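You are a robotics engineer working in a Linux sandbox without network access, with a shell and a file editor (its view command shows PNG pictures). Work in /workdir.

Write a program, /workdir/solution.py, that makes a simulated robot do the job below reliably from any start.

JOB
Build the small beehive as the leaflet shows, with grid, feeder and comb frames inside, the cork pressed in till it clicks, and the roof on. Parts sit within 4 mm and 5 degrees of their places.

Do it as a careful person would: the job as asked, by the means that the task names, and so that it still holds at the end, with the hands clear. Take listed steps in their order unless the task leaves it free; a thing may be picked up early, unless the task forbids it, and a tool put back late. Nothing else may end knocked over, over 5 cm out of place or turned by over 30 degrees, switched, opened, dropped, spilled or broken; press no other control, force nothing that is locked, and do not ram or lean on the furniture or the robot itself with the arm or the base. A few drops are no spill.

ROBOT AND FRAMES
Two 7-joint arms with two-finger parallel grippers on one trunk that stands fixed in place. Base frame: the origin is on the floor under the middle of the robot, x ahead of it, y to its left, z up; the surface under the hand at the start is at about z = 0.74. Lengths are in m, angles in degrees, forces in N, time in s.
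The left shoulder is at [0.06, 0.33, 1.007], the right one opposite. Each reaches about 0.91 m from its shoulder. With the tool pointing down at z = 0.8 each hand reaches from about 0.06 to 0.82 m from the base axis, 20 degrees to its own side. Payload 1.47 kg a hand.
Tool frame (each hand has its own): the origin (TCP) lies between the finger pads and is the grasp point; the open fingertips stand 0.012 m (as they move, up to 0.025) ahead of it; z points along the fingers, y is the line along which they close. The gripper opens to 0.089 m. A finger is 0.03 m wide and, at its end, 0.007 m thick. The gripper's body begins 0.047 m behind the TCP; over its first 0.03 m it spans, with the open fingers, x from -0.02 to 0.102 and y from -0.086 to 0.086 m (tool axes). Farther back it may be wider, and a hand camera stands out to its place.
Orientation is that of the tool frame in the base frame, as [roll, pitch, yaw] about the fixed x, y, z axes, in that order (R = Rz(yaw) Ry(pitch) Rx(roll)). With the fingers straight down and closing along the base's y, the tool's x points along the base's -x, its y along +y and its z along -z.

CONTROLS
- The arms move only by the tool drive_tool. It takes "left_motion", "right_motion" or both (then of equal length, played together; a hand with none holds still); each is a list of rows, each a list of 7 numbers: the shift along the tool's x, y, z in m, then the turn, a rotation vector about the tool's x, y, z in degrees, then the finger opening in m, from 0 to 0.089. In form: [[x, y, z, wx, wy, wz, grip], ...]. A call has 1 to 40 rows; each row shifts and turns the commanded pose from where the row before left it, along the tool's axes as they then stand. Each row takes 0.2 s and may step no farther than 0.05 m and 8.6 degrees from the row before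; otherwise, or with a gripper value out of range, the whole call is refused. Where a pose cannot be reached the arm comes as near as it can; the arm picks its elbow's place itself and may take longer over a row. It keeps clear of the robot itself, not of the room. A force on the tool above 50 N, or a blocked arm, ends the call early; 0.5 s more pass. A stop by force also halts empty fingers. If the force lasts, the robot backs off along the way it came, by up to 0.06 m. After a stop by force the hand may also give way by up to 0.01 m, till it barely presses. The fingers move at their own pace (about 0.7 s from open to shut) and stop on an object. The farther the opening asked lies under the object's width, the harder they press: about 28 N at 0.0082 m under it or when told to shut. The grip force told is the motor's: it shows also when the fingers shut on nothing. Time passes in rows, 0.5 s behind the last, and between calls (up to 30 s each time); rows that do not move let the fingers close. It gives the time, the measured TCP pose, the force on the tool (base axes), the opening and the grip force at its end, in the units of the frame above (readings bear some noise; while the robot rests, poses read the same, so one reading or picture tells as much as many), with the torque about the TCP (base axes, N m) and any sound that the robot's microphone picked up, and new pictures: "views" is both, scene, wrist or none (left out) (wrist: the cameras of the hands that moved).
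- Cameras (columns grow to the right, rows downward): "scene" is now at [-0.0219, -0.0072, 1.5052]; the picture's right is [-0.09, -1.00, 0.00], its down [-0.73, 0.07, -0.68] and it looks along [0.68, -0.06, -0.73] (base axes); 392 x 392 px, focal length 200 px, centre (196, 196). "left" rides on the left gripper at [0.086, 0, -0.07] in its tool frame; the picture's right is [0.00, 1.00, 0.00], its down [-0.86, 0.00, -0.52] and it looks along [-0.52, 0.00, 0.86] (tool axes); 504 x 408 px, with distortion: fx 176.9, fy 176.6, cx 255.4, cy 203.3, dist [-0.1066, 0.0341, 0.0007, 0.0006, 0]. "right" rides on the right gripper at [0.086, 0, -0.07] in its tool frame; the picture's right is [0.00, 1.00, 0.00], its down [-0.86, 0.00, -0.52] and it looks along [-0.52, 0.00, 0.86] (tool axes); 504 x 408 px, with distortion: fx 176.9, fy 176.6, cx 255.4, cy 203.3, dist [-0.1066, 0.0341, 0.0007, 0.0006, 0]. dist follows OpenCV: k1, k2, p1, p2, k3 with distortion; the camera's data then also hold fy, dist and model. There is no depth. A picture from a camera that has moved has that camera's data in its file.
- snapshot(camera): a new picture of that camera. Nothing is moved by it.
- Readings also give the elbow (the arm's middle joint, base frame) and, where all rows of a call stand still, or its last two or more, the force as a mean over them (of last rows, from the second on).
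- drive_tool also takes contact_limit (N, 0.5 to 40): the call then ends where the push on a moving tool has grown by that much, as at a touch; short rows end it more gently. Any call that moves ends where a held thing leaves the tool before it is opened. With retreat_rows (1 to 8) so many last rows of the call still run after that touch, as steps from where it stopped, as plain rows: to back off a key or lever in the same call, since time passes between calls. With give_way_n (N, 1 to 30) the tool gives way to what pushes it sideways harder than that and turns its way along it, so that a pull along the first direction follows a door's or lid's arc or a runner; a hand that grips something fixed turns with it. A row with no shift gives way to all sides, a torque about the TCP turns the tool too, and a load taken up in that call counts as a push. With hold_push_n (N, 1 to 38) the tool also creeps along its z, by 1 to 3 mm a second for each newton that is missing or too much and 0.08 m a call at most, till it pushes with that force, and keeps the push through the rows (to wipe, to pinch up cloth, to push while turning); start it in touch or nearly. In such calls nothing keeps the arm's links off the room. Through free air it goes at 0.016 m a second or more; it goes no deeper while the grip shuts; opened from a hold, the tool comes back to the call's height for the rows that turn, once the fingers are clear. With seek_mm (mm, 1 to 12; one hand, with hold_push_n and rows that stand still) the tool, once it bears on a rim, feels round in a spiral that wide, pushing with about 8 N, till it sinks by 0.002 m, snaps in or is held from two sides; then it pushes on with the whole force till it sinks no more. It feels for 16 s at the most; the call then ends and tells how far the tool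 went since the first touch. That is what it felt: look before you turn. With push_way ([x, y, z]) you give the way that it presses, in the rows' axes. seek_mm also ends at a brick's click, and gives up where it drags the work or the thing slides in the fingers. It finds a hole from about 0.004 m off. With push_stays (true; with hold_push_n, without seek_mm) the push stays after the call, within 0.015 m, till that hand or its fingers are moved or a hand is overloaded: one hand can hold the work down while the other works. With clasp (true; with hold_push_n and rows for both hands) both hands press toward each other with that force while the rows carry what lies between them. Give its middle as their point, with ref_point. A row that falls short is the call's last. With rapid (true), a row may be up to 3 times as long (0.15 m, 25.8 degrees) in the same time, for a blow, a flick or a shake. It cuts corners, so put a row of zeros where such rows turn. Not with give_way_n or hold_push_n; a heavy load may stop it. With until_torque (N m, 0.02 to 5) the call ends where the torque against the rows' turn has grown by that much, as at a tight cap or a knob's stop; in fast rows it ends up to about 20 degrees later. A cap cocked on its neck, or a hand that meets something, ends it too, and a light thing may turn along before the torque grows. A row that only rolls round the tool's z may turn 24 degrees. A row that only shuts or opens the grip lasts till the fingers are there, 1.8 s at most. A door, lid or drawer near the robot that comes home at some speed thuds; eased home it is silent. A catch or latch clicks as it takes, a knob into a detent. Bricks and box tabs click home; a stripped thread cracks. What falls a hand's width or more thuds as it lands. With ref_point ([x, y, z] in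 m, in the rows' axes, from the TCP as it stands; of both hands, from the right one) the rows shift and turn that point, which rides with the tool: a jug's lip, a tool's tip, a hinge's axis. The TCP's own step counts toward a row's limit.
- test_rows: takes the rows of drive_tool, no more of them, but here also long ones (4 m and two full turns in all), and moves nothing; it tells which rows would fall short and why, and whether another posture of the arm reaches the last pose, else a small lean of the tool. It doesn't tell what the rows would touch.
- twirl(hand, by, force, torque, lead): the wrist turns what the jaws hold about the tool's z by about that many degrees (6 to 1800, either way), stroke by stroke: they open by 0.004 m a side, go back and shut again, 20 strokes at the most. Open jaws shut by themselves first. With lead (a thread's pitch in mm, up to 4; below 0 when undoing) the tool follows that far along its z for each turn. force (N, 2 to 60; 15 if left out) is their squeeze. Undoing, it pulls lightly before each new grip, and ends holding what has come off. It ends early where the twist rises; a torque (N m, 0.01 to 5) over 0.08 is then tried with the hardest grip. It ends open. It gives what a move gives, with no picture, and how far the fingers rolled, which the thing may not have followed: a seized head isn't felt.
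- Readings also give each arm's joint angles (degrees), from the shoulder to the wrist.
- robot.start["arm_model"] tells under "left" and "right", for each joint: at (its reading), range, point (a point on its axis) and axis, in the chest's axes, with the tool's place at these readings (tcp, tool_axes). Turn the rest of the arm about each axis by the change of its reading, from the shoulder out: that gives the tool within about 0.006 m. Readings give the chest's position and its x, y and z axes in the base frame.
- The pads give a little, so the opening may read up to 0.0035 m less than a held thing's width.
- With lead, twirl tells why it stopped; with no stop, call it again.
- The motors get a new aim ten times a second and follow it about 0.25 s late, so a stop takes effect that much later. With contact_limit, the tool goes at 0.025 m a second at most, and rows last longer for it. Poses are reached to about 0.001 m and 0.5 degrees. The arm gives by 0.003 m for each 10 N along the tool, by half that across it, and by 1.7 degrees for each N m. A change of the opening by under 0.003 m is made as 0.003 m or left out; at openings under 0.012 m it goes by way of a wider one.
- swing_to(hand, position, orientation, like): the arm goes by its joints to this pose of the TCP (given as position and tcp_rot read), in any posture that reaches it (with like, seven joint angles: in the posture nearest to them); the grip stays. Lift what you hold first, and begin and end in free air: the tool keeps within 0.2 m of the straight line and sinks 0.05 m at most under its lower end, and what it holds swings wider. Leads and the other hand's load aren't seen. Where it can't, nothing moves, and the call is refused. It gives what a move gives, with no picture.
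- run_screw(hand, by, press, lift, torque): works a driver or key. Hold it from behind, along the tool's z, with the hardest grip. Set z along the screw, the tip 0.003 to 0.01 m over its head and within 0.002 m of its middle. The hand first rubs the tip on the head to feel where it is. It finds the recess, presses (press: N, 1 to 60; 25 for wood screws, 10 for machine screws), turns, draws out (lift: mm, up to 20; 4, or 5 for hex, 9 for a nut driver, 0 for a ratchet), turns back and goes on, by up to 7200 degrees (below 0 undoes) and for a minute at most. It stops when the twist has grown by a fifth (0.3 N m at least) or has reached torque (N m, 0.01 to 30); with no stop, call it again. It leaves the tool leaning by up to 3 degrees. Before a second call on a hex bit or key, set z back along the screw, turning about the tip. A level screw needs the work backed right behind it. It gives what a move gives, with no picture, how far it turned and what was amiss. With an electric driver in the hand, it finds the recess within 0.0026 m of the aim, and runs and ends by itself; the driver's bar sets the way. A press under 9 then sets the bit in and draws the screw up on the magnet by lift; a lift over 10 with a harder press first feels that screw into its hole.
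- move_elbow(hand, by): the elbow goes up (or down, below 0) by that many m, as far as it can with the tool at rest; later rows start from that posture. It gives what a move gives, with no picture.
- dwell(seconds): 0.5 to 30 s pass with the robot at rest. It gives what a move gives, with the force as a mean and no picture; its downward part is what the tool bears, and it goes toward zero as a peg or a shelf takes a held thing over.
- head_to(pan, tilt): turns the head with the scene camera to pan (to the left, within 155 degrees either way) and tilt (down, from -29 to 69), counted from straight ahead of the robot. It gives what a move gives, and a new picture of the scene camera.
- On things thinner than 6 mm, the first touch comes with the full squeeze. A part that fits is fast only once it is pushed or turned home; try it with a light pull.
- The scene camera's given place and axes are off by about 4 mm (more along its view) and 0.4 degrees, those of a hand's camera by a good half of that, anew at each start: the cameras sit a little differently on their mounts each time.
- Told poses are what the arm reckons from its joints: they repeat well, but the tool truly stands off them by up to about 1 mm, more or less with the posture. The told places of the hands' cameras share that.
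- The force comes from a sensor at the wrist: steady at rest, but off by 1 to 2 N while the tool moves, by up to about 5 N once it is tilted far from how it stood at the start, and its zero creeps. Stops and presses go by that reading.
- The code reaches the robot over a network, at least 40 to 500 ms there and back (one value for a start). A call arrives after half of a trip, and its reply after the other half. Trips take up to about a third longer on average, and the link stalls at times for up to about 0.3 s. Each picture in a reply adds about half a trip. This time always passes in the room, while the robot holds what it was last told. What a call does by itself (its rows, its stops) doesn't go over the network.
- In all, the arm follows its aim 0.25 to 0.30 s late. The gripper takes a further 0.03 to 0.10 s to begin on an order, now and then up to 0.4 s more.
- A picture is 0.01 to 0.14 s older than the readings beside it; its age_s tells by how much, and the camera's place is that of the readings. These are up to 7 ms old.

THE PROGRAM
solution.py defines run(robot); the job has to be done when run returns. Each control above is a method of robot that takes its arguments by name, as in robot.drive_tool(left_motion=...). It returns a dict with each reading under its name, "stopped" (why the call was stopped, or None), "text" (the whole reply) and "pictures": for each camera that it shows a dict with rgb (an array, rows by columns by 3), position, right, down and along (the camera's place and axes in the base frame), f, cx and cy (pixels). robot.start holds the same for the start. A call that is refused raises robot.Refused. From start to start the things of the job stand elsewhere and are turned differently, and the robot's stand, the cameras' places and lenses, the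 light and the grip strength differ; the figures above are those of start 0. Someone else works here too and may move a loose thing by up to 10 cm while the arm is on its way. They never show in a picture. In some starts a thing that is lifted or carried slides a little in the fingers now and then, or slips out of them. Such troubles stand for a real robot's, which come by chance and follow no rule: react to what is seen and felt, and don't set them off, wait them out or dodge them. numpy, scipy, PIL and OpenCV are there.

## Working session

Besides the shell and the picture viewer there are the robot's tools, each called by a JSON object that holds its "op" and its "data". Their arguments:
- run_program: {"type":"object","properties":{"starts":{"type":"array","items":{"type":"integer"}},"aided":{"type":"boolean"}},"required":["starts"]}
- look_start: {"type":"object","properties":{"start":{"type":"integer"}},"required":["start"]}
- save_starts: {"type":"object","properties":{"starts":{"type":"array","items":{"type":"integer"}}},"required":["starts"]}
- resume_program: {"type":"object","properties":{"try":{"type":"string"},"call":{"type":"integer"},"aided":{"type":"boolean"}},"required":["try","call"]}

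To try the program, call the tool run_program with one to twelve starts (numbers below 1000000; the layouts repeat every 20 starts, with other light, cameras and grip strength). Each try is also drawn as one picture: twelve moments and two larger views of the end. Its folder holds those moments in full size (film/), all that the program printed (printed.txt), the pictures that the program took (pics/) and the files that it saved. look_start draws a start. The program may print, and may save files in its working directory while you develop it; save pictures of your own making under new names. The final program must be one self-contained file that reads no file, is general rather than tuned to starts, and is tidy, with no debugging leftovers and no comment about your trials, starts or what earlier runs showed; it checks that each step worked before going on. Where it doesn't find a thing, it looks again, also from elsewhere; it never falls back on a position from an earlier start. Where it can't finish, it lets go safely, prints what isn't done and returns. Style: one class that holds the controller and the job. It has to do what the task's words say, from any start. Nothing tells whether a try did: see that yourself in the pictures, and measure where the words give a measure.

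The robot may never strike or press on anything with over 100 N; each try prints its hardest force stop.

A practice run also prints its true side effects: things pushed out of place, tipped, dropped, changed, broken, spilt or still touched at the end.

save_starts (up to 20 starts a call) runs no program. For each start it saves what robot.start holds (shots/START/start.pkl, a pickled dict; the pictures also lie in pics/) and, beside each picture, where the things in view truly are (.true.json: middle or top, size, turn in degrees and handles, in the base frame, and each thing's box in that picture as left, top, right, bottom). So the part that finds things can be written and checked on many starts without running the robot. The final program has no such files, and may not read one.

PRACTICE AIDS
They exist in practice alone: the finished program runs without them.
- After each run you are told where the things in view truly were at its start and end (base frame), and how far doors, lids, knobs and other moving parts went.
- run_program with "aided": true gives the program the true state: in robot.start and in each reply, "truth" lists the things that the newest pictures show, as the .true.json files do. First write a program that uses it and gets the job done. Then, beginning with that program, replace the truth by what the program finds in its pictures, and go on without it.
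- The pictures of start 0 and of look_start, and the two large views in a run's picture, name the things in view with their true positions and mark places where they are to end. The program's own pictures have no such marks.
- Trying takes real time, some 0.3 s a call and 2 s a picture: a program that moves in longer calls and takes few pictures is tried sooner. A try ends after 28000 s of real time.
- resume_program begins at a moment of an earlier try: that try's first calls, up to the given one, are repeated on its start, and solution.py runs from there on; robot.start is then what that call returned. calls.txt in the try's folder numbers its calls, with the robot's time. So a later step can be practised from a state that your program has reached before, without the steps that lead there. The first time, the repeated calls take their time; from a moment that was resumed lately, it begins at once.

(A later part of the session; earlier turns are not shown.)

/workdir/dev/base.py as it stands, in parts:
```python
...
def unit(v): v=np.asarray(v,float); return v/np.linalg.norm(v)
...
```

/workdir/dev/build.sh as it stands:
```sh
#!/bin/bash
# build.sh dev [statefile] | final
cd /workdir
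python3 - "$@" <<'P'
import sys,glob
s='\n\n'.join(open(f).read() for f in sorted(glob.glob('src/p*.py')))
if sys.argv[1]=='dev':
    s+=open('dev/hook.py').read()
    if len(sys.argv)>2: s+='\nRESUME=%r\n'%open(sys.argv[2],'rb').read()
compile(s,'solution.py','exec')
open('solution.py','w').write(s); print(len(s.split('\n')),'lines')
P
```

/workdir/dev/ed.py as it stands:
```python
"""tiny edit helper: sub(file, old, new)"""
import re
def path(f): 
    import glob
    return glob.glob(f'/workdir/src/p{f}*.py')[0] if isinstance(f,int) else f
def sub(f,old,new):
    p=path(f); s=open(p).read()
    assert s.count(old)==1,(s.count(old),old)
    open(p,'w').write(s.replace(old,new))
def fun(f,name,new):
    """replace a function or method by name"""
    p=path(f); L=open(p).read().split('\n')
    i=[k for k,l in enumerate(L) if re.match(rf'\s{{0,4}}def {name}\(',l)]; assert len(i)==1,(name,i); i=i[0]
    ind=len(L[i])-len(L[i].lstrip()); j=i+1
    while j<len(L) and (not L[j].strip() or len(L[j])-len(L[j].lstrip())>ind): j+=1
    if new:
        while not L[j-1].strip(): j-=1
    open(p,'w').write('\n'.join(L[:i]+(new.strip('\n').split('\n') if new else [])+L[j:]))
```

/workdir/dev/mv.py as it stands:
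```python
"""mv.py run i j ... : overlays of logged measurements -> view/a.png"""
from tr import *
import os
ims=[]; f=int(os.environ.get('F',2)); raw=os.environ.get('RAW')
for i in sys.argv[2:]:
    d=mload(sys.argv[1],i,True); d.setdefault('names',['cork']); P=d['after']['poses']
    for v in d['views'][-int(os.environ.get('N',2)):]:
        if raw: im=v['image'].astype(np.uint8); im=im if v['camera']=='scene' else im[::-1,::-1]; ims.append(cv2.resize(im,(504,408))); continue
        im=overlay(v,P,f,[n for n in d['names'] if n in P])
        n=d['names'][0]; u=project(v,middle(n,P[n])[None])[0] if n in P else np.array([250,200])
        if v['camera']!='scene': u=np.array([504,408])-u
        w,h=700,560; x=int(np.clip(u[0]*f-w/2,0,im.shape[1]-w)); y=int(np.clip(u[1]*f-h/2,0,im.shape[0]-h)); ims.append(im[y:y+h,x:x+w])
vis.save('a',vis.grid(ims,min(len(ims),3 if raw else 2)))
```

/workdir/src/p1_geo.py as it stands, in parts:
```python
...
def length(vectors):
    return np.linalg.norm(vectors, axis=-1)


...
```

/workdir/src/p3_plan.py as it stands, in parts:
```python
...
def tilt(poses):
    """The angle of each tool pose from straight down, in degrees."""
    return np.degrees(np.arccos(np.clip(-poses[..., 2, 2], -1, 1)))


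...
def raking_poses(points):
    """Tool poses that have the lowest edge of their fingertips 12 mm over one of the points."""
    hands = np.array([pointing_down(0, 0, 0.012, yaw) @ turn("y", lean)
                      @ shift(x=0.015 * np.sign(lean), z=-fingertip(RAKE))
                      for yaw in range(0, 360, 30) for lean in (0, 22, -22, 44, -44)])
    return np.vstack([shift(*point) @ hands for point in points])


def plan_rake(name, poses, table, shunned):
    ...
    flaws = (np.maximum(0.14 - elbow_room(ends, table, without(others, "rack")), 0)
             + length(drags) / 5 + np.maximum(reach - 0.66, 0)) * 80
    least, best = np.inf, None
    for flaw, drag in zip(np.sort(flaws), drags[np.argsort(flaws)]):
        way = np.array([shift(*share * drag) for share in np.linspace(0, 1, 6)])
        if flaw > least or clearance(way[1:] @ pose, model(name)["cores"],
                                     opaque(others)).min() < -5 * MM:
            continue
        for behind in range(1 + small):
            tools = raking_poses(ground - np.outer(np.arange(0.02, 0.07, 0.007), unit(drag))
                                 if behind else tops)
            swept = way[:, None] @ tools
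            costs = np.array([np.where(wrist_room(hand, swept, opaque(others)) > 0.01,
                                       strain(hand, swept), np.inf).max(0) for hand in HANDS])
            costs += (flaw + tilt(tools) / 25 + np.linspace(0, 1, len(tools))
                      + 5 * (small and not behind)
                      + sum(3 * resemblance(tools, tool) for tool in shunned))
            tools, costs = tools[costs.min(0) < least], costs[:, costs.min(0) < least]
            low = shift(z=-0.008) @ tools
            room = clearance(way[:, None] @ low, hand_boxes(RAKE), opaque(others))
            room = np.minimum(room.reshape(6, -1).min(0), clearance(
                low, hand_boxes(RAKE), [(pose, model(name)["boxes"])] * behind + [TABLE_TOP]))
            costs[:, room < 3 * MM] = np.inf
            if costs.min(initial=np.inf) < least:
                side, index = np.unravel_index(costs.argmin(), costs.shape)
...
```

```bash
cd /workdir/dev && export OMP_NUM_THREADS=1 OPENBLAS_NUM_THREADS=1 PYTHONPATH=.:$PYTHONPATH; grep -n "find.*cork\|inspect\|SETBACK\|hold_push\|FORCED" ../runs/057_start572/log.txt | cut -c1-170 | tail -42; grep -B2 "hold_push" ../runs/057_start572/log.txt | cut -c1-150; cat v26.py; ls ../runs/057_start572/state*
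```

```text
28:[32 66s]  find m1 cork True (430.9 -181.6 752.0 0.0 0.0 -46.0) 0.81
443:[374 772s]  find m51 cork True (430.7 -181.6 752.0 0.0 0.0 -46.0) 0.80
456:[382 804s] SETBACK the fingers have missed the gate
481:[414 862s]  find m54 cork True (430.5 -181.6 752.0 0.0 0.0 -46.0) 0.78
578:[506 1074s] FORCED DROP gate (594.1 -568.4 760.1 11.9 -10.3 -40.5)
580:[508 1077s] SETBACK the gate was pulled on purpose
604:[540 1137s]  find m65 cork True (430.7 -181.6 752.0 0.0 0.0 -46.1) 0.81
799:[710 1507s] FORCED DROP cork (580.6 36.4 777.5 -11.4 -0.5 35.6)
801:[712 1510s] SETBACK the cork was dropped on purpose
825:[743 1566s]  find m88 cork True (545.7 -29.1 753.6 159.2 80.3 -6.2) 0.76
838:[758 1624s]  inspect m89 3 (545.9 -29.4 752.9 180.0 -0.0 -0.0) axis [-0. -0. -1.] 0.76
848:[765 1674s]    . drive l 10 {'hold_push_n': 8} [0.5799, -0.0197, 0.7683] F [7.5, 4.9, 8.3] M [0.08, -0.22, 0.05] w 0.0129
850:[766 1676s] SETBACK the cork lay where it could not be gripped
875:[798 1739s]  find m90 cork True (537.5 -29.8 752.0 -0.0 -0.0 -119.9) 0.68
888:[813 1783s]  inspect m91 3 (535.2 -27.7 752.1 180.0 0.3 0.0) axis [ 0. -0. -1.] 0.71
898:[820 1834s]    . drive l 10 {'hold_push_n': 8} [0.5699, -0.0218, 0.7686] F [3.7, -0.2, 7.3] M [-0.04, -0.27, 0.12] w 0.0133
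900:[821 1836s] SETBACK the cork lay where it could not be gripped
925:[853 1899s]  find m92 cork True (532.0 -27.2 752.0 -0.0 -0.0 -115.9) 0.69
938:[868 1946s]  inspect m93 3 (528.8 -25.8 752.1 180.0 -0.2 -0.0) axis [-0. -0. -1.] 0.61
949:[876 1998s]    . drive r 11 {'hold_push_n': 8} [0.4961, -0.0078, 0.7685] F [-2.5, 4.1, 7.1] M [-0.21, 0.25, -0.27] w 0.0129
951:[877 2000s] SETBACK the cork lay where it could not be gripped
976:[909 2058s]  find m94 cork True (533.2 -27.7 755.9 -7.3 -87.1 134.0) 0.81
994:[931 2131s]  inspect m95 5 (534.4 -26.0 752.4 180.0 0.1 0.0) axis [ 0. -0. -1.] 0.77
1006:[940 2186s]    . drive l 10 {'hold_push_n': 8} [0.5725, -0.0191, 0.7687] F [4.6, 2.2, 7.7] M [-0.11, -0.17, 0.1] w 0.0129
1008:[941 2188s] SETBACK the cork lay where it could not be gripped
1033:[973 2249s]  find m96 cork True (529.7 -26.1 754.1 162.9 -65.1 -3.0) 0.81
1046:[988 2307s]  inspect m97 3 (530.5 -26.2 753.3 180.0 0.7 0.0) axis [ 0. -0. -1.] 0.65
1056:[995 2358s]    . drive l 10 {'hold_push_n': 8} [0.5645, -0.0197, 0.7686] F [3.8, -0.2, 7.1] M [-0.14, -0.29, 0.11] w 0.0133
1058:[996 2360s] SETBACK the cork lay where it could not be gripped
1083:[1028 2423s]  find m98 cork True (525.4 -26.7 752.0 -0.0 -0.0 -111.1) 0.68
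1096:[1043 2471s]  inspect m99 3 (523.3 -24.7 752.5 180.0 0.3 0.0) axis [ 0. -0. -1.] 0.62
[764 1672s]    . drive l 11 {'contact_limit': 5} [0.6117, -0.0254, 0.7689] F [-0.7, 0.2, 0.3] M [-0.01, -0.05, 0.07] w 0.0123
[764 1672s]    . ! stopped in row 11 (left hand): the force on the tool changed by as much as was asked []
[765 1674s]    . drive l 10 {'hold_push_n': 8} [0.5799, -0.0197, 0.7683] F [7.5, 4.9, 8.3] M [0.08, -0.22, 0.05] w 0.0129
--
[819 1831s]    . drive l 11 {'contact_limit': 5} [0.6047, -0.0231, 0.7689] F [-1.2, 0.1, 0.1] M [0.02, -0.1, 0.1] w 0.0129
[819 1831s]    . ! stopped in row 10 (left hand): the force on the tool changed by as much as was asked []
[820 1834s]    . drive l 10 {'hold_push_n': 8} [0.5699, -0.0218, 0.7686] F [3.7, -0.2, 7.3] M [-0.04, -0.27, 0.12] w 0.0133
--
[875 1995s]    . drive r 10 {'contact_limit': 5} [0.4597, -0.0002, 0.7683] F [1.6, 1.3, 0.6] M [-0.16, 0.19, -0.26] w 0.0123
[875 1995s]    . ! stopped in row 9 (right hand): the force on the tool changed by as much as was asked []
[876 1998s]    . drive r 11 {'hold_push_n': 8} [0.4961, -0.0078, 0.7685] F [-2.5, 4.1, 7.1] M [-0.21, 0.25, -0.27] w 0.0129
--
[939 2183s]    . drive l 11 {'contact_limit': 5} [0.607, -0.0217, 0.7687] F [-1.1, 0.6, 0.3] M [-0.05, -0.07, 0.07] w 0.0123
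[939 2183s]    . ! stopped in row 10 (left hand): the force on the tool changed by as much as was asked []
[940 2186s]    . drive l 10 {'hold_push_n': 8} [0.5725, -0.0191, 0.7687] F [4.6, 2.2, 7.7] M [-0.11, -0.17, 0.1] w 0.0129
--
[994 2356s]    . drive l 11 {'contact_limit': 5} [0.6, -0.0206, 0.7688] F [-1.1, 0.5, 0.1] M [-0.08, -0.07, 0.06] w 0.0129
[994 2356s]    . ! stopped in row 10 (left hand): the force on the tool changed by as much as was asked []
[995 2358s]    . drive l 10 {'hold_push_n': 8} [0.5645, -0.0197, 0.7686] F [3.8, -0.2, 7.1] M [-0.14, -0.29, 0.11] w 0.0133
"""rake plans on recorded cases: v26.py RUN:call:name .. (state files before the next look_again)"""
from tr import *
import re
from multiprocessing import Pool
def one(a):
    r,c,name=a.split(':'); name=name.replace('_',' ')
    L=open(f'/workdir/runs/{r}/log.txt').read().split('\n')
    k=[i for i,l in enumerate(L) if l.startswith(f'[{c} ')][0]
    f=[l for l in L[:k] if 'find' in l and f' {name} True' in l][-1]; m=re.search(r'find m(\d+)',f)[1]
    st=pickle.load(open(f'/workdir/runs/{r}/m{int(m):03d}.pkl','rb'))['after']; P=st['poses']
    ins=[l for l in L[:k] if ' inspect m' in l and int(re.search(r'inspect m(\d+)',l)[1])>int(m)]
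    v=np.array(re.search(r'True \(([^)]*)\)',f)[1].split(),float)
    P[name]=nudge([*v[:3]*MM,*np.radians(v[3:])])@shift(*-model(name)['middle'])
    if ins: P=pickle.load(open(f"/workdir/runs/{r}/m{int(re.search(r'inspect m(\d+)',ins[-1])[1]):03d}.pkl",'rb'))['after']['poses']
    t=time.process_time(); p=plan_rake(name,P,st['table'],[]); t=time.process_time()-t
    step=[s for s in PLACES if kind(s)==kind(name)][0]
    out=f"{a} at {(middle(name,P[name])*1000).round()} now {plan_move(name,P,PLACES[step]).cost:.1f} "
    if p is None: return out+'NONE'
    h,tool,drag=p; tip=(tool@shift(z=fingertip(RAKE)))[:3,3]
    Q={**P,name:drag@P[name]}
    return out+f"{h} tilt {tilt(tool):.0f} tip {((tip-middle(name,P[name]))*1000).round()} drag {(drag[:2,3]*1000).round()} after {plan_move(name,Q,PLACES[step]).cost:.1f} {t:.0f}s"
if __name__=='__main__':
    with Pool(2) as P:
        for x in P.imap(one,sys.argv[1:]): print(x,flush=True)
../runs/057_start572/state1127.pkl
../runs/057_start572/state122.pkl
../runs/057_start572/state169.pkl
../runs/057_start572/state203.pkl
../runs/057_start572/state235.pkl
../runs/057_start572/state266.pkl
../runs/057_start572/state296.pkl
../runs/057_start572/state32.pkl
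../runs/057_start572/state327.pkl
../runs/057_start572/state342.pkl
../runs/057_start572/state382.pkl
../runs/057_start572/state492.pkl
../runs/057_start572/state508.pkl
../runs/057_start572/state61.pkl
../runs/057_start572/state617.pkl
../runs/057_start572/state663.pkl
../runs/057_start572/state693.pkl
../runs/057_start572/state712.pkl
../runs/057_start572/state766.pkl
../runs/057_start572/state821.pkl
../runs/057_start572/state877.pkl
../runs/057_start572/state92.pkl
../runs/057_start572/state941.pkl
../runs/057_start572/state996.pkl
```

```bash
cd /workdir/dev && export OMP_NUM_THREADS=1 OPENBLAS_NUM_THREADS=1 PYTHONPATH=.:$PYTHONPATH; python3 v26.py 057_start572:765:cork 057_start572:820:cork > /tmp/a.txt; cat /tmp/a.txt; python3 - <<'E'
from ed import *
sub(3,'''        for behind in range(1 + small):
            tools = raking_poses(ground - np.outer(np.arange(0.02, 0.07, 0.007), unit(drag))
                                 if behind else tops)
''','''        run_ups = np.arange(0.02, min(length(drag) - 0.01, 0.07), 0.007)
        for behind in range(1 + small):
            tools = raking_poses(ground - np.outer(run_ups, unit(drag)) if behind else tops)
''')
E
python3 v26.py 057_start572:765:cork 057_start572:820:cork; cat v25.py | head -30
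```

```text
057_start572:765:cork at [546. -29. 753.] now inf left tilt 44 tip [ 57. -11.  11.] drag [-40.   1.] after inf 35s
057_start572:820:cork at [535. -28. 752.] now inf left tilt 44 tip [ 64. -11.  11.] drag [-40.   1.] after inf 37s
057_start572:765:cork at [546. -29. 753.] now inf NONE
057_start572:820:cork at [535. -28. 752.] now inf NONE
"""rakes: tool travel vs part travel"""
import glob,re,numpy as np
for d in sorted(glob.glob('/workdir/runs/0[2-9]*')):
    try: L=open(d+'/log.txt').read().split('\n')
    except OSError: continue
    out=[]
    for i,l in enumerate(L):
        m=re.search(r'SETBACK the (.*) lay where',l)
        if not m: continue
        n=m[1]; pos=lambda x:np.array(re.search(r'True \(([^)]*)\)',x)[1].split()[:3],float)
        a=[x for x in L[:i] if f' {n} True' in x and 'find' in x]; b=[x for x in L[i:] if f' {n} True' in x and 'find' in x]
        k=max([j for j in range(i) if 'hold_push' in L[j]],default=0)
        if not(a and b and k): continue
        t=lambda x:np.array(eval(re.search(r'(\[[-\d., ]*\]) F',x)[1]))*1000
        j=max(j for j in range(k) if "] F" in L[j])
        out.append(f"{n[:5]}@{L[k].split()[0][1:]} {pos(a[-1]).round().astype(int)} {np.linalg.norm((pos(b[0])-pos(a[-1]))[:2]):.0f}/{np.linalg.norm((t(L[k])-t(L[j]))[:2]):.0f} z{t(L[j])[2]:.0f}>{t(L[k])[2]:.0f}")
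    if out: print(d[-12:],*out[:5],sep=' | ')
```

```bash
cd /workdir && grep -n "STEP gate" -A150 runs/057_start563/log.txt | grep -v "  \. swing\|test" | cut -c1-190 | head -120
```

```text
379:[310 590s] STEP gate cpu 78
380-[310 590s]  plan gate 6.1 left w44 lean0 (0.0 20.3 57.7 74.8 74.8 -65.6) right w18 lean0 (-0.0 -24.6 76.8 -123.4 -123.4 -8.1)
381-[311 596s]    . drive r 10  [0.5132, -0.1282, 1.0594] F [-0.4, -0.3, -0.8] M [0.04, -0.08, 0.0] w 0.0231
382-[312 597s]    . drive r 1  [0.5137, -0.1279, 1.0605] F [-0.3, 0.1, -0.4] M [-0.02, -0.05, 0.0] w 0.0887
386-[316 609s]    . drive l 10  [0.6723, 0.2212, 0.9024] F [0.7, 0.0, -0.5] M [0.0, 0.11, -0.02] w 0.0887
387-[317 609s]  m47 l | gate 1.00 (-0.0 -0.1 -0.2 -0.5 0.2 -0.2) 
388-[318 610s]    . drive l 1  [0.6721, 0.2213, 0.9024] F [0.8, -0.2, -0.4] M [0.03, 0.12, -0.02] w 0.0541
389-[319 612s]    . drive l 7  [0.6717, 0.2199, 0.833] F [0.2, 0.0, -0.3] M [0.0, 0.03, -0.02] w 0.0541
390-[320 612s]  m48 ll | gate 1.00 (0.1 -0.2 0.1 -0.5 -0.0 -0.5) 
391-[321 615s]    . drive l 3 {'contact_limit': 6} [0.6702, 0.2202, 0.7831] F [0.4, 0.0, -0.7] M [-0.01, 0.05, -0.02] w 0.0541
392-[322 616s]    . drive l 1  [0.6703, 0.2202, 0.7835] F [0.4, 0.0, 0.2] M [0.02, 0.07, -0.02] w 0.0439
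393-[322 616s]  took gate w 0.0439 force 28.6
394-[323 617s]    . drive l 1 {'contact_limit': 15} [0.6697, 0.2202, 0.7989] F [0.2, -0.3, -0.5] M [0.04, 0.02, -0.02] w 0.0439
395-[324 620s]    . drive l 10  [0.6703, 0.2205, 0.9525] F [0.5, 0.0, -0.7] M [-0.01, 0.07, -0.02] w 0.0439
396-[324 620s]  plan gate 5.5 left w44 lean0 (0.0 20.3 57.7 74.8 74.8 -65.6) right w18 lean0 (-0.0 -24.6 76.8 -123.4 -123.4 -8.1)
397-[324 620s]  route 37
398-[325 626s]    . drive l 37  [0.5785, 0.2105, 0.9983] F [1.4, -0.6, 0.0] M [0.09, 0.19, -0.09] w 0.0
399-[325 626s]   ! heard: thud / stopped in row 19 (left hand): the held thing left the tool; the commanded pose is now the measured one ['heard']
400-[325 626s] SETBACK the gate has left the fingers
401-[326 627s]    . drive l 1  [0.5786, 0.2104, 0.9987] F [1.8, -0.4, 0.1] M [0.05, 0.25, -0.12] w 0.0082
402-[327 629s]    . drive l 10  [0.5783, 0.2101, 1.0602] F [1.8, -0.7, -0.3] M [0.07, 0.25, -0.12] w 0.0082
403-[328 631s]    . drive l 1  [0.5785, 0.2101, 1.06] F [2.0, -0.7, -0.2] M [0.08, 0.27, -0.13] w 0.0884
412-[344 657s]    . drive l 10  [0.4192, 0.0198, 1.0601] F [0.2, -0.1, -0.4] M [0.02, 0.03, -0.02] w 0.0884
420-[357 682s]    . drive r 10  [0.4198, -0.02, 1.0605] F [-0.5, 0.2, -0.4] M [-0.02, -0.08, 0.0] w 0.0887
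422-[358 685s]  find m49 hive True (500.8 -196.2 809.0 0.0 0.0 -88.2) 0.86
423-[358 685s]  find m49 rack True (490.3 98.1 771.5 0.0 0.0 -88.9) 0.83
424-[358 685s]  find m49 leaflet True (761.8 -103.5 874.5 -24.2 22.7 -84.3) 0.90
425-[358 685s]  find m49 cover True (324.7 -520.4 751.9 -0.0 -0.0 -91.6) 0.90
426-[358 685s]  find m49 cork True (639.0 -262.6 752.0 0.0 0.0 3.8) 0.76
427-[358 685s]  find m49 roof True (560.8 -491.1 774.5 0.0 0.0 68.5) 0.88
428-[358 685s]  find m49 gate True (597.7 177.6 766.1 79.4 63.3 61.2) 0.93
429-[358 685s] INPLACE gate False (-337.1 130.7 24.1 16.3 126.8 117.1) truth [-329.8  173.3  -22. ] yaw -13 tilt 85
430-[358 685s]  plan gate 5.9 left w44 lean0 (0.0 18.4 33.0 69.3 -69.3 69.3) right w18 lean0 (-0.0 -24.6 76.8 -123.4 -123.4 -8.1)
433-[361 716s]    . drive l 10  [0.6034, 0.1741, 0.9149] F [0.3, 0.0, -0.1] M [-0.01, 0.04, -0.01] w 0.0884
434-[362 716s]  m50 l | gate 0.86 (0.4 -0.0 -0.5 -0.2 -0.4 0.0) 
435-[363 718s]    . drive l 1  [0.6034, 0.174, 0.9148] F [0.3, 0.2, -0.4] M [-0.04, 0.05, 0.0] w 0.0537
436-[364 720s]    . drive l 8  [0.6036, 0.1739, 0.8445] F [1.1, 0.1, -0.4] M [-0.02, 0.16, 0.0] w 0.0537
437-[365 720s]  m51 ll | gate 0.83 (-0.0 -0.1 -0.2 -0.3 -0.0 0.2) 
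438-[366 723s]    . drive l 3 {'contact_limit': 6} [0.5992, 0.176, 0.7955] F [0.4, -0.5, 1.9] M [0.12, 0.13, 0.0] w 0.0537
439-[367 724s]    . drive l 1  [0.6003, 0.1778, 0.7972] F [0.3, 2.9, 4.7] M [0.13, 0.05, 0.0] w 0.0439
440-[367 724s]  took gate w 0.0439 force 27.7
441-[368 725s]    . drive l 1 {'contact_limit': 15} [0.5989, 0.1765, 0.8098] F [0.2, -0.2, -0.6] M [0.02, 0.03, -0.01] w 0.0439
442-[369 729s]    . drive l 10  [0.6, 0.1756, 0.9524] F [0.7, -0.1, -0.7] M [0.01, 0.11, 0.0] w 0.0439
443-[369 729s]  plan gate 5.5 left w44 lean0 (0.0 18.4 33.0 69.3 -69.3 69.3) right w18 lean0 (-0.0 -24.6 76.8 -123.4 -123.4 -8.1)
444-[369 729s]  route 21
445-[370 735s]    . drive l 21  [0.4802, 0.1996, 1.0509] F [3.2, -1.1, 0.1] M [0.13, 0.32, -0.37] w 0.0439
446-[371 735s]    . drive l 1 {'contact_limit': 6} [0.48, 0.1997, 1.0496] F [2.9, -1.1, 0.2] M [0.15, 0.29, -0.34] w 0.0439
450-[376 743s]  m52 lr | gate 0.70 (-0.6 -4.0 -1.5 -2.0 0.5 -2.8) 
451-[377 745s]    . drive r 1  [0.4802, 0.0552, 1.1262] F [-0.4, 0.2, -0.9] M [0.07, -0.07, 0.0] w 0.0275
452-[378 747s]    . drive r 7  [0.4792, 0.102, 1.087] F [-0.3, 0.3, -1.2] M [0.09, -0.06, 0.01] w 0.0275
453-[380 747s]  m53 lr | gate 0.71 (0.1 -0.0 0.3 -0.3 -0.2 0.1) 
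454-[381 750s]    . drive r 3 {'contact_limit': 6} [0.4787, 0.1377, 1.0542] F [-0.1, 0.5, -0.7] M [0.02, -0.04, 0.03] w 0.0275
455-[382 751s]    . drive r 1  [0.4792, 0.1377, 1.0535] F [0.0, 0.3, -0.7] M [0.03, -0.04, 0.04] w 0.0
456-[382 751s] SETBACK the fingers have missed the gate
457-[383 752s]    . drive r 1  [0.4793, 0.1376, 1.0535] F [0.0, 0.2, -0.6] M [0.05, -0.03, 0.05] w 0.0082
458-[384 753s]    . drive r 1  [0.4793, 0.1376, 1.0535] F [0.3, -0.2, -1.1] M [0.13, 0.0, 0.08] w 0.0884
468-[401 783s]    . drive r 10  [0.4201, -0.0203, 1.0599] F [-0.7, 0.3, -1.0] M [-0.03, -0.12, 0.01] w 0.0884
470-[402 786s]  find m54 hive True (501.1 -196.6 809.0 0.0 0.0 -88.2) 0.87
471-[402 786s]  find m54 rack True (491.1 97.8 771.5 0.0 0.0 -88.9) 0.86
472-[402 786s]  find m54 leaflet True (761.8 -103.8 874.8 -24.1 22.7 -84.2) 0.95
473-[402 786s]  find m54 cover True (324.5 -520.4 751.9 -0.0 -0.0 -91.7) 0.94
474-[402 786s]  find m54 cork True (639.3 -262.1 752.0 0.0 0.0 3.8) 0.72
475-[402 786s]  find m54 roof True (560.7 -491.2 774.5 0.0 0.0 68.5) 0.87
476-[402 786s]  plan gate 5.5 left w44 lean0 (-0.8 21.1 35.0 72.7 -70.0 70.4) right w18 lean0 (-0.0 -24.6 76.8 -123.4 -123.4 -8.1)
477-[402 786s]  route 10
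478-[403 797s]    . drive l 10  [0.4793, 0.1996, 1.0507] F [2.8, -1.2, 0.2] M [0.15, 0.29, -0.33] w 0.0439
479-[404 797s]    . drive l 1 {'contact_limit': 6} [0.48, 0.2011, 1.0491] F [2.3, -1.3, 0.6] M [0.2, 0.23, -0.26] w 0.0439
483-[409 805s]  m55 lr | gate 0.75 (-0.0 -0.1 0.2 0.1 0.0 -0.2) 
484-[410 806s]    . drive r 1  [0.4793, 0.0578, 1.1258] F [0.0, -0.1, -0.7] M [0.08, -0.04, 0.04] w 0.0286
485-[411 808s]    . drive r 6  [0.4795, 0.102, 1.0858] F [-0.4, 0.0, -0.5] M [0.04, -0.08, 0.0] w 0.0286
486-[413 808s]  m56 lr | gate 0.68 (0.1 0.1 0.2 -0.1 -0.2 0.2) 
487-[414 811s]    . drive r 3 {'contact_limit': 6} [0.4778, 0.1392, 1.0518] F [-0.4, 0.1, -0.9] M [0.09, -0.08, 0.0] w 0.0286
488-[415 812s]    . drive r 1  [0.478, 0.1389, 1.0518] F [-0.2, 0.0, -0.7] M [0.08, -0.06, 0.02] w 0.0
489-[415 812s] SETBACK the fingers have missed the gate
490-[416 814s]    . drive r 1  [0.4781, 0.1389, 1.0518] F [-0.4, 0.4, -1.0] M [0.07, -0.09, -0.01] w 0.0082
491-[417 815s]    . drive r 1  [0.4781, 0.1389, 1.0518] F [-0.4, 0.2, -0.8] M [0.07, -0.09, -0.01] w 0.0884
501-[434 845s]    . drive r 10  [0.4195, -0.0203, 1.0606] F [-0.4, 0.2, -0.8] M [-0.03, -0.07, 0.01] w 0.0884
503-[435 848s]  find m57 hive True (501.2 -196.6 809.0 0.0 0.0 -88.2) 0.86
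504-[435 848s]  find m57 rack True (491.0 98.2 771.5 0.0 0.0 -88.9) 0.83
505-[435 848s]  find m57 leaflet True (761.8 -103.4 875.1 -24.0 22.7 -84.1) 0.80
506-[435 848s]  find m57 cover True (325.0 -520.4 751.9 -0.0 -0.0 -91.6) 0.84
507-[435 848s]  find m57 cork True (639.5 -261.9 752.0 0.0 0.0 3.8) 0.65
508-[435 848s]  find m57 roof True (561.1 -491.1 774.5 0.0 0.0 68.5) 0.87
509-[435 848s]  plan gate 5.5 left w44 lean0 (-0.8 21.1 34.7 72.8 -69.8 70.3) right w18 lean0 (-0.0 -24.6 76.8 -123.4 -123.4 -8.1)
510-[435 848s]  route 10
511-[436 859s]    . drive l 10  [0.4802, 0.2, 1.0494] F [2.8, -0.8, -0.1] M [0.09, 0.28, -0.32] w 0.0439
512-[437 860s]    . drive l 1 {'contact_limit': 6} [0.48, 0.2004, 1.05] F [2.9, -1.2, -0.2] M [0.1, 0.29, -0.33] w 0.0439
516-[442 868s]  m58 lr | gate 0.69 (-0.0 -0.1 0.2 0.0 0.1 0.1) 
517-[443 869s]    . drive r 1  [0.4781, 0.057, 1.128] F [-0.4, -0.1, -1.5] M [0.17, -0.08, 0.0] w 0.0286
518-[444 871s]    . drive r 7  [0.4789, 0.101, 1.0866] F [-0.5, -0.2, -0.8] M [0.11, -0.08, -0.02] w 0.0286
519-[446 871s]  m59 lr | gate 0.66 (0.0 -0.1 -0.1 -0.1 -0.1 -0.1) 
520-[447 874s]    . drive r 3 {'contact_limit': 6} [0.4778, 0.1386, 1.0527] F [-0.3, -0.1, -1.1] M [0.13, -0.08, 0.01] w 0.0286
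521-[448 875s]    . drive r 1  [0.478, 0.1385, 1.0526] F [-0.3, 0.0, -1.1] M [0.13, -0.06, 0.02] w 0.0
522-[448 875s] SETBACK the fingers have missed the gate
523-[449 876s]    . drive r 1  [0.478, 0.1385, 1.0526] F [-0.3, 0.1, -0.9] M [0.1, -0.06, 0.02] w 0.0082
524-[450 878s]    . drive r 1  [0.478, 0.1385, 1.0526] F [-0.4, -0.2, -0.9] M [0.12, -0.07, 0.01] w 0.0887
--
976:[901 1809s] STEP gate cpu 279
977-[901 1809s]  plan gate 4.9 left w18 lean0 (-0.0 -36.1 71.1 -100.8 100.8 41.8)
978-[902 1814s]    . drive r 10  [0.5207, -0.4582, 1.0602] F [-0.4, 0.6, -1.0] M [-0.08, -0.06, 0.01] w 0.0286
979-[903 1815s]    . drive r 1  [0.5207, -0.4583, 1.0603] F [-0.3, 0.4, -1.0] M [-0.04, -0.06, 0.01] w 0.0887
984-[908 1827s]    . drive l 10  [0.6336, 0.3938, 0.8831] F [3.1, -0.9, 0.8] M [0.18, 0.33, -0.3] w 0.0887
985-[909 1827s]  m99 l | gate 0.90 (0.1 0.7 2.0 0.9 0.4 -0.6) 
986-[910 1829s]    . drive l 1  [0.6335, 0.3938, 0.8829] F [2.8, -1.1, 0.5] M [0.17, 0.3, -0.26] w 0.0275
987-[911 1831s]    . drive l 7  [0.6332, 0.394, 0.8147] F [2.8, -0.7, 1.0] M [0.17, 0.3, -0.27] w 0.0275
988-[912 1831s]  m100 ll | gate 0.91 (-0.0 0.5 -0.2 -0.0 0.0 -0.5) 
989-[913 1834s]    . drive l 3 {'contact_limit': 6} [0.6403, 0.3602, 0.7774] F [2.4, -1.6, 0.9] M [0.26, 0.27, -0.2] w 0.0275
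990-[914 1835s]    . drive l 1  [0.6404, 0.3601, 0.7774] F [2.2, -1.5, 0.7] M [0.21, 0.24, -0.19] w 0.018
991-[914 1835s]  took gate w 0.018 force 28.3
992-[915 1836s]    . drive l 1 {'contact_limit': 15} [0.6405, 0.3601, 0.7927] F [2.6, -1.3, 1.2] M [0.27, 0.3, -0.25] w 0.018
993-[916 1839s]    . drive l 10  [0.6402, 0.3606, 0.948] F [2.4, -1.1, 0.2] M [0.16, 0.25, -0.22] w 0.018
994-[916 1839s]  plan gate 2.3 left w18 lean0 (-0.0 -36.1 71.1 -100.8 100.8 41.8)
995-[916 1839s]  route 45
996-[917 1848s]    . drive l 40  [0.3896, -0.0316, 1.0046] F [-0.4, -1.5, 1.7] M [0.15, 0.17, 0.17] w 0.018
997-[918 1850s]    . drive l 5  [0.3956, -0.1568, 1.0028] F [-0.3, -1.5, 2.0] M [0.13, 0.21, 0.17] w 0.018
998-[918 1850s]  drift [113.  55. -97.  -4. -55.  20.  32.]
1001-[921 1860s]    . drive l 7 {'contact_limit': 6} [0.3961, -0.1566, 0.883] F [0.0, -1.8, 1.8] M [0.16, 0.22, 0.19] w 0.018
1003-[923 1866s]    . drive r 10  [0.4854, -0.1768, 0.9823] F [-0.3, 0.1, -0.9] M [-0.01, -0.03, 0.01] w 0.0887
1005-[926 1866s]  m101 lr | gate 0.94 (1.1 -1.3 -1.9 0.3 -0.5 -1.1) | hive 0.90 (0.8 -2.2 0.0 0.0 0.0 0.4) 
1006-[927 1869s]    . drive l 3 {'contact_limit': 5} [0.4058, -0.1579, 0.8729] F [-0.6, -1.4, 1.5] M [0.12, 0.13, 0.15] w 0.018
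```

```bash
cd /workdir/dev && export OMP_NUM_THREADS=1 OPENBLAS_NUM_THREADS=1 PYTHONPATH=.:$PYTHONPATH; python3 - <<'E'
from ed import *
sub(3,'''        run_ups = np.arange(0.02, min(length(drag) - 0.01, 0.07), 0.007)
        for behind in range(1 + small):
            tools = raking_poses(ground - np.outer(run_ups, unit(drag)) if behind else tops)
''','''        for behind in range(1 + small):
            tools = raking_poses(ground - np.outer(np.arange(0.02, 0.07, 0.007), unit(drag))
                                 if behind else tops)
''')
sub(3,'''            costs += (flaw + tilt(tools) / 25 + np.linspace(0, 1, len(tools))
                      + 5 * (small and not behind)
''','''            costs += (flaw + tilt(tools) / 25 + 5 * (small and not behind)
                      + np.linspace(0, 0.15 / length(drag) if behind else 1, len(tools))
''')
E
F=3 N=2 python3 mv.py 057_start563 51 53
```

```text
(no output)
```

View /workdir/view/a.png

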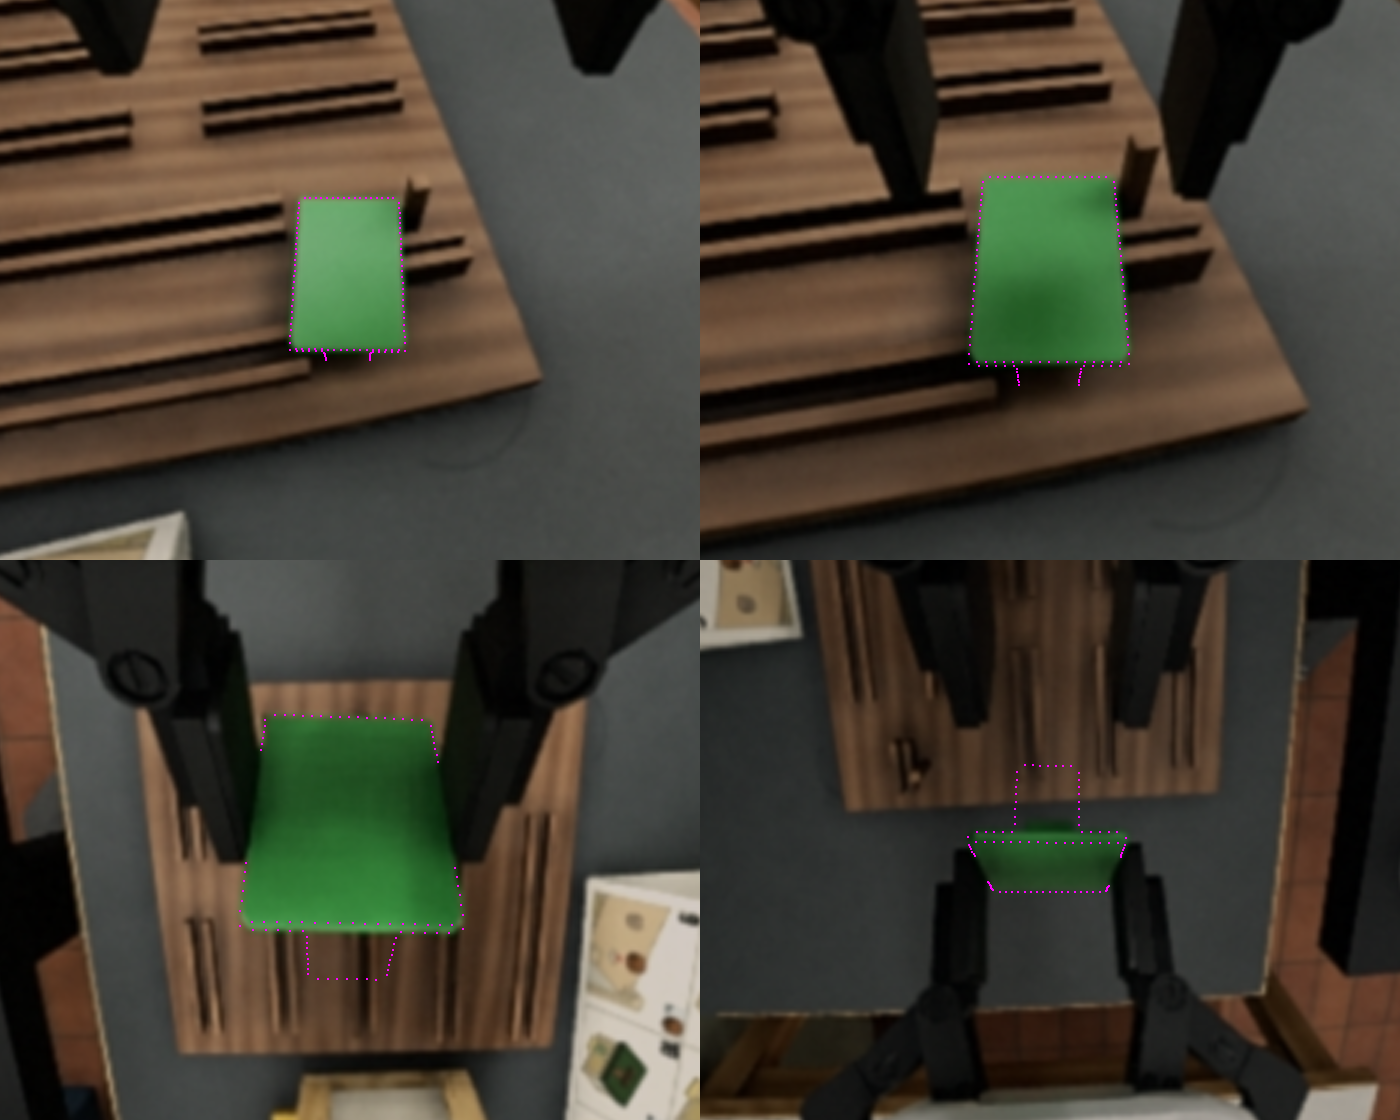

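```bash
cd /workdir && cp -r src dev/src_bak19 && bash dev/build.sh final && cp solution.py dev/final_v6.py && awk 'length>100' solution.py | wc -l && python3 -m pyflakes solution.py 2>&1 | head; head -30 solution.py; grep -n "open(\|pickle\|truth" solution.py; cd dev; export OMP_NUM_THREADS=1 OPENBLAS_NUM_THREADS=1 PYTHONPATH=.:$PYTHONPATH; python3 v26.py 057_start572:765:cork 055_start529:512:gate 2>&1 | tail -3
```

```text
2068 lines
0
python3.13: No module named pyflakes
"""Builds the small beehive in the order of its leaflet.

Every thing is a set of boxes and cylinders.  Things are found by colour and outline, then
measured by fitting their edges to the pictures of the hand cameras, which are calibrated on the
way.  Grips are planned against that model, with a hand-over where one hand cannot do the move.
Poses are 4 x 4 matrices in metres; the tables of shapes are in millimetres.
"""
import collections
import contextlib
import functools
import itertools

import cv2
import numpy as np
from scipy.spatial import ConvexHull
from scipy.spatial.distance import cdist
from scipy.spatial.transform import Rotation

MM = 0.001
TABLE = 0.74
HANDS = ("left", "right")
OTHER = {"left": "right", "right": "left"}
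SIDE = {"left": 1, "right": -1}
WIDE_OPEN = 0.089


# ---------------------------------------------------------------------------------------- poses

def shift(x=0.0, y=0.0, z=0.0):
    pose = np.eye(4)
057_start572:765:cork at [546. -29. 753.] now inf left tilt 44 tip [ 57. -11.  11.] drag [-40.   1.] after inf 33s
055_start529:512:gate at [694. 348. 752.] now inf left tilt 22 tip [ 29. -31.   5.] drag [-15.  37.] after inf 3s
```

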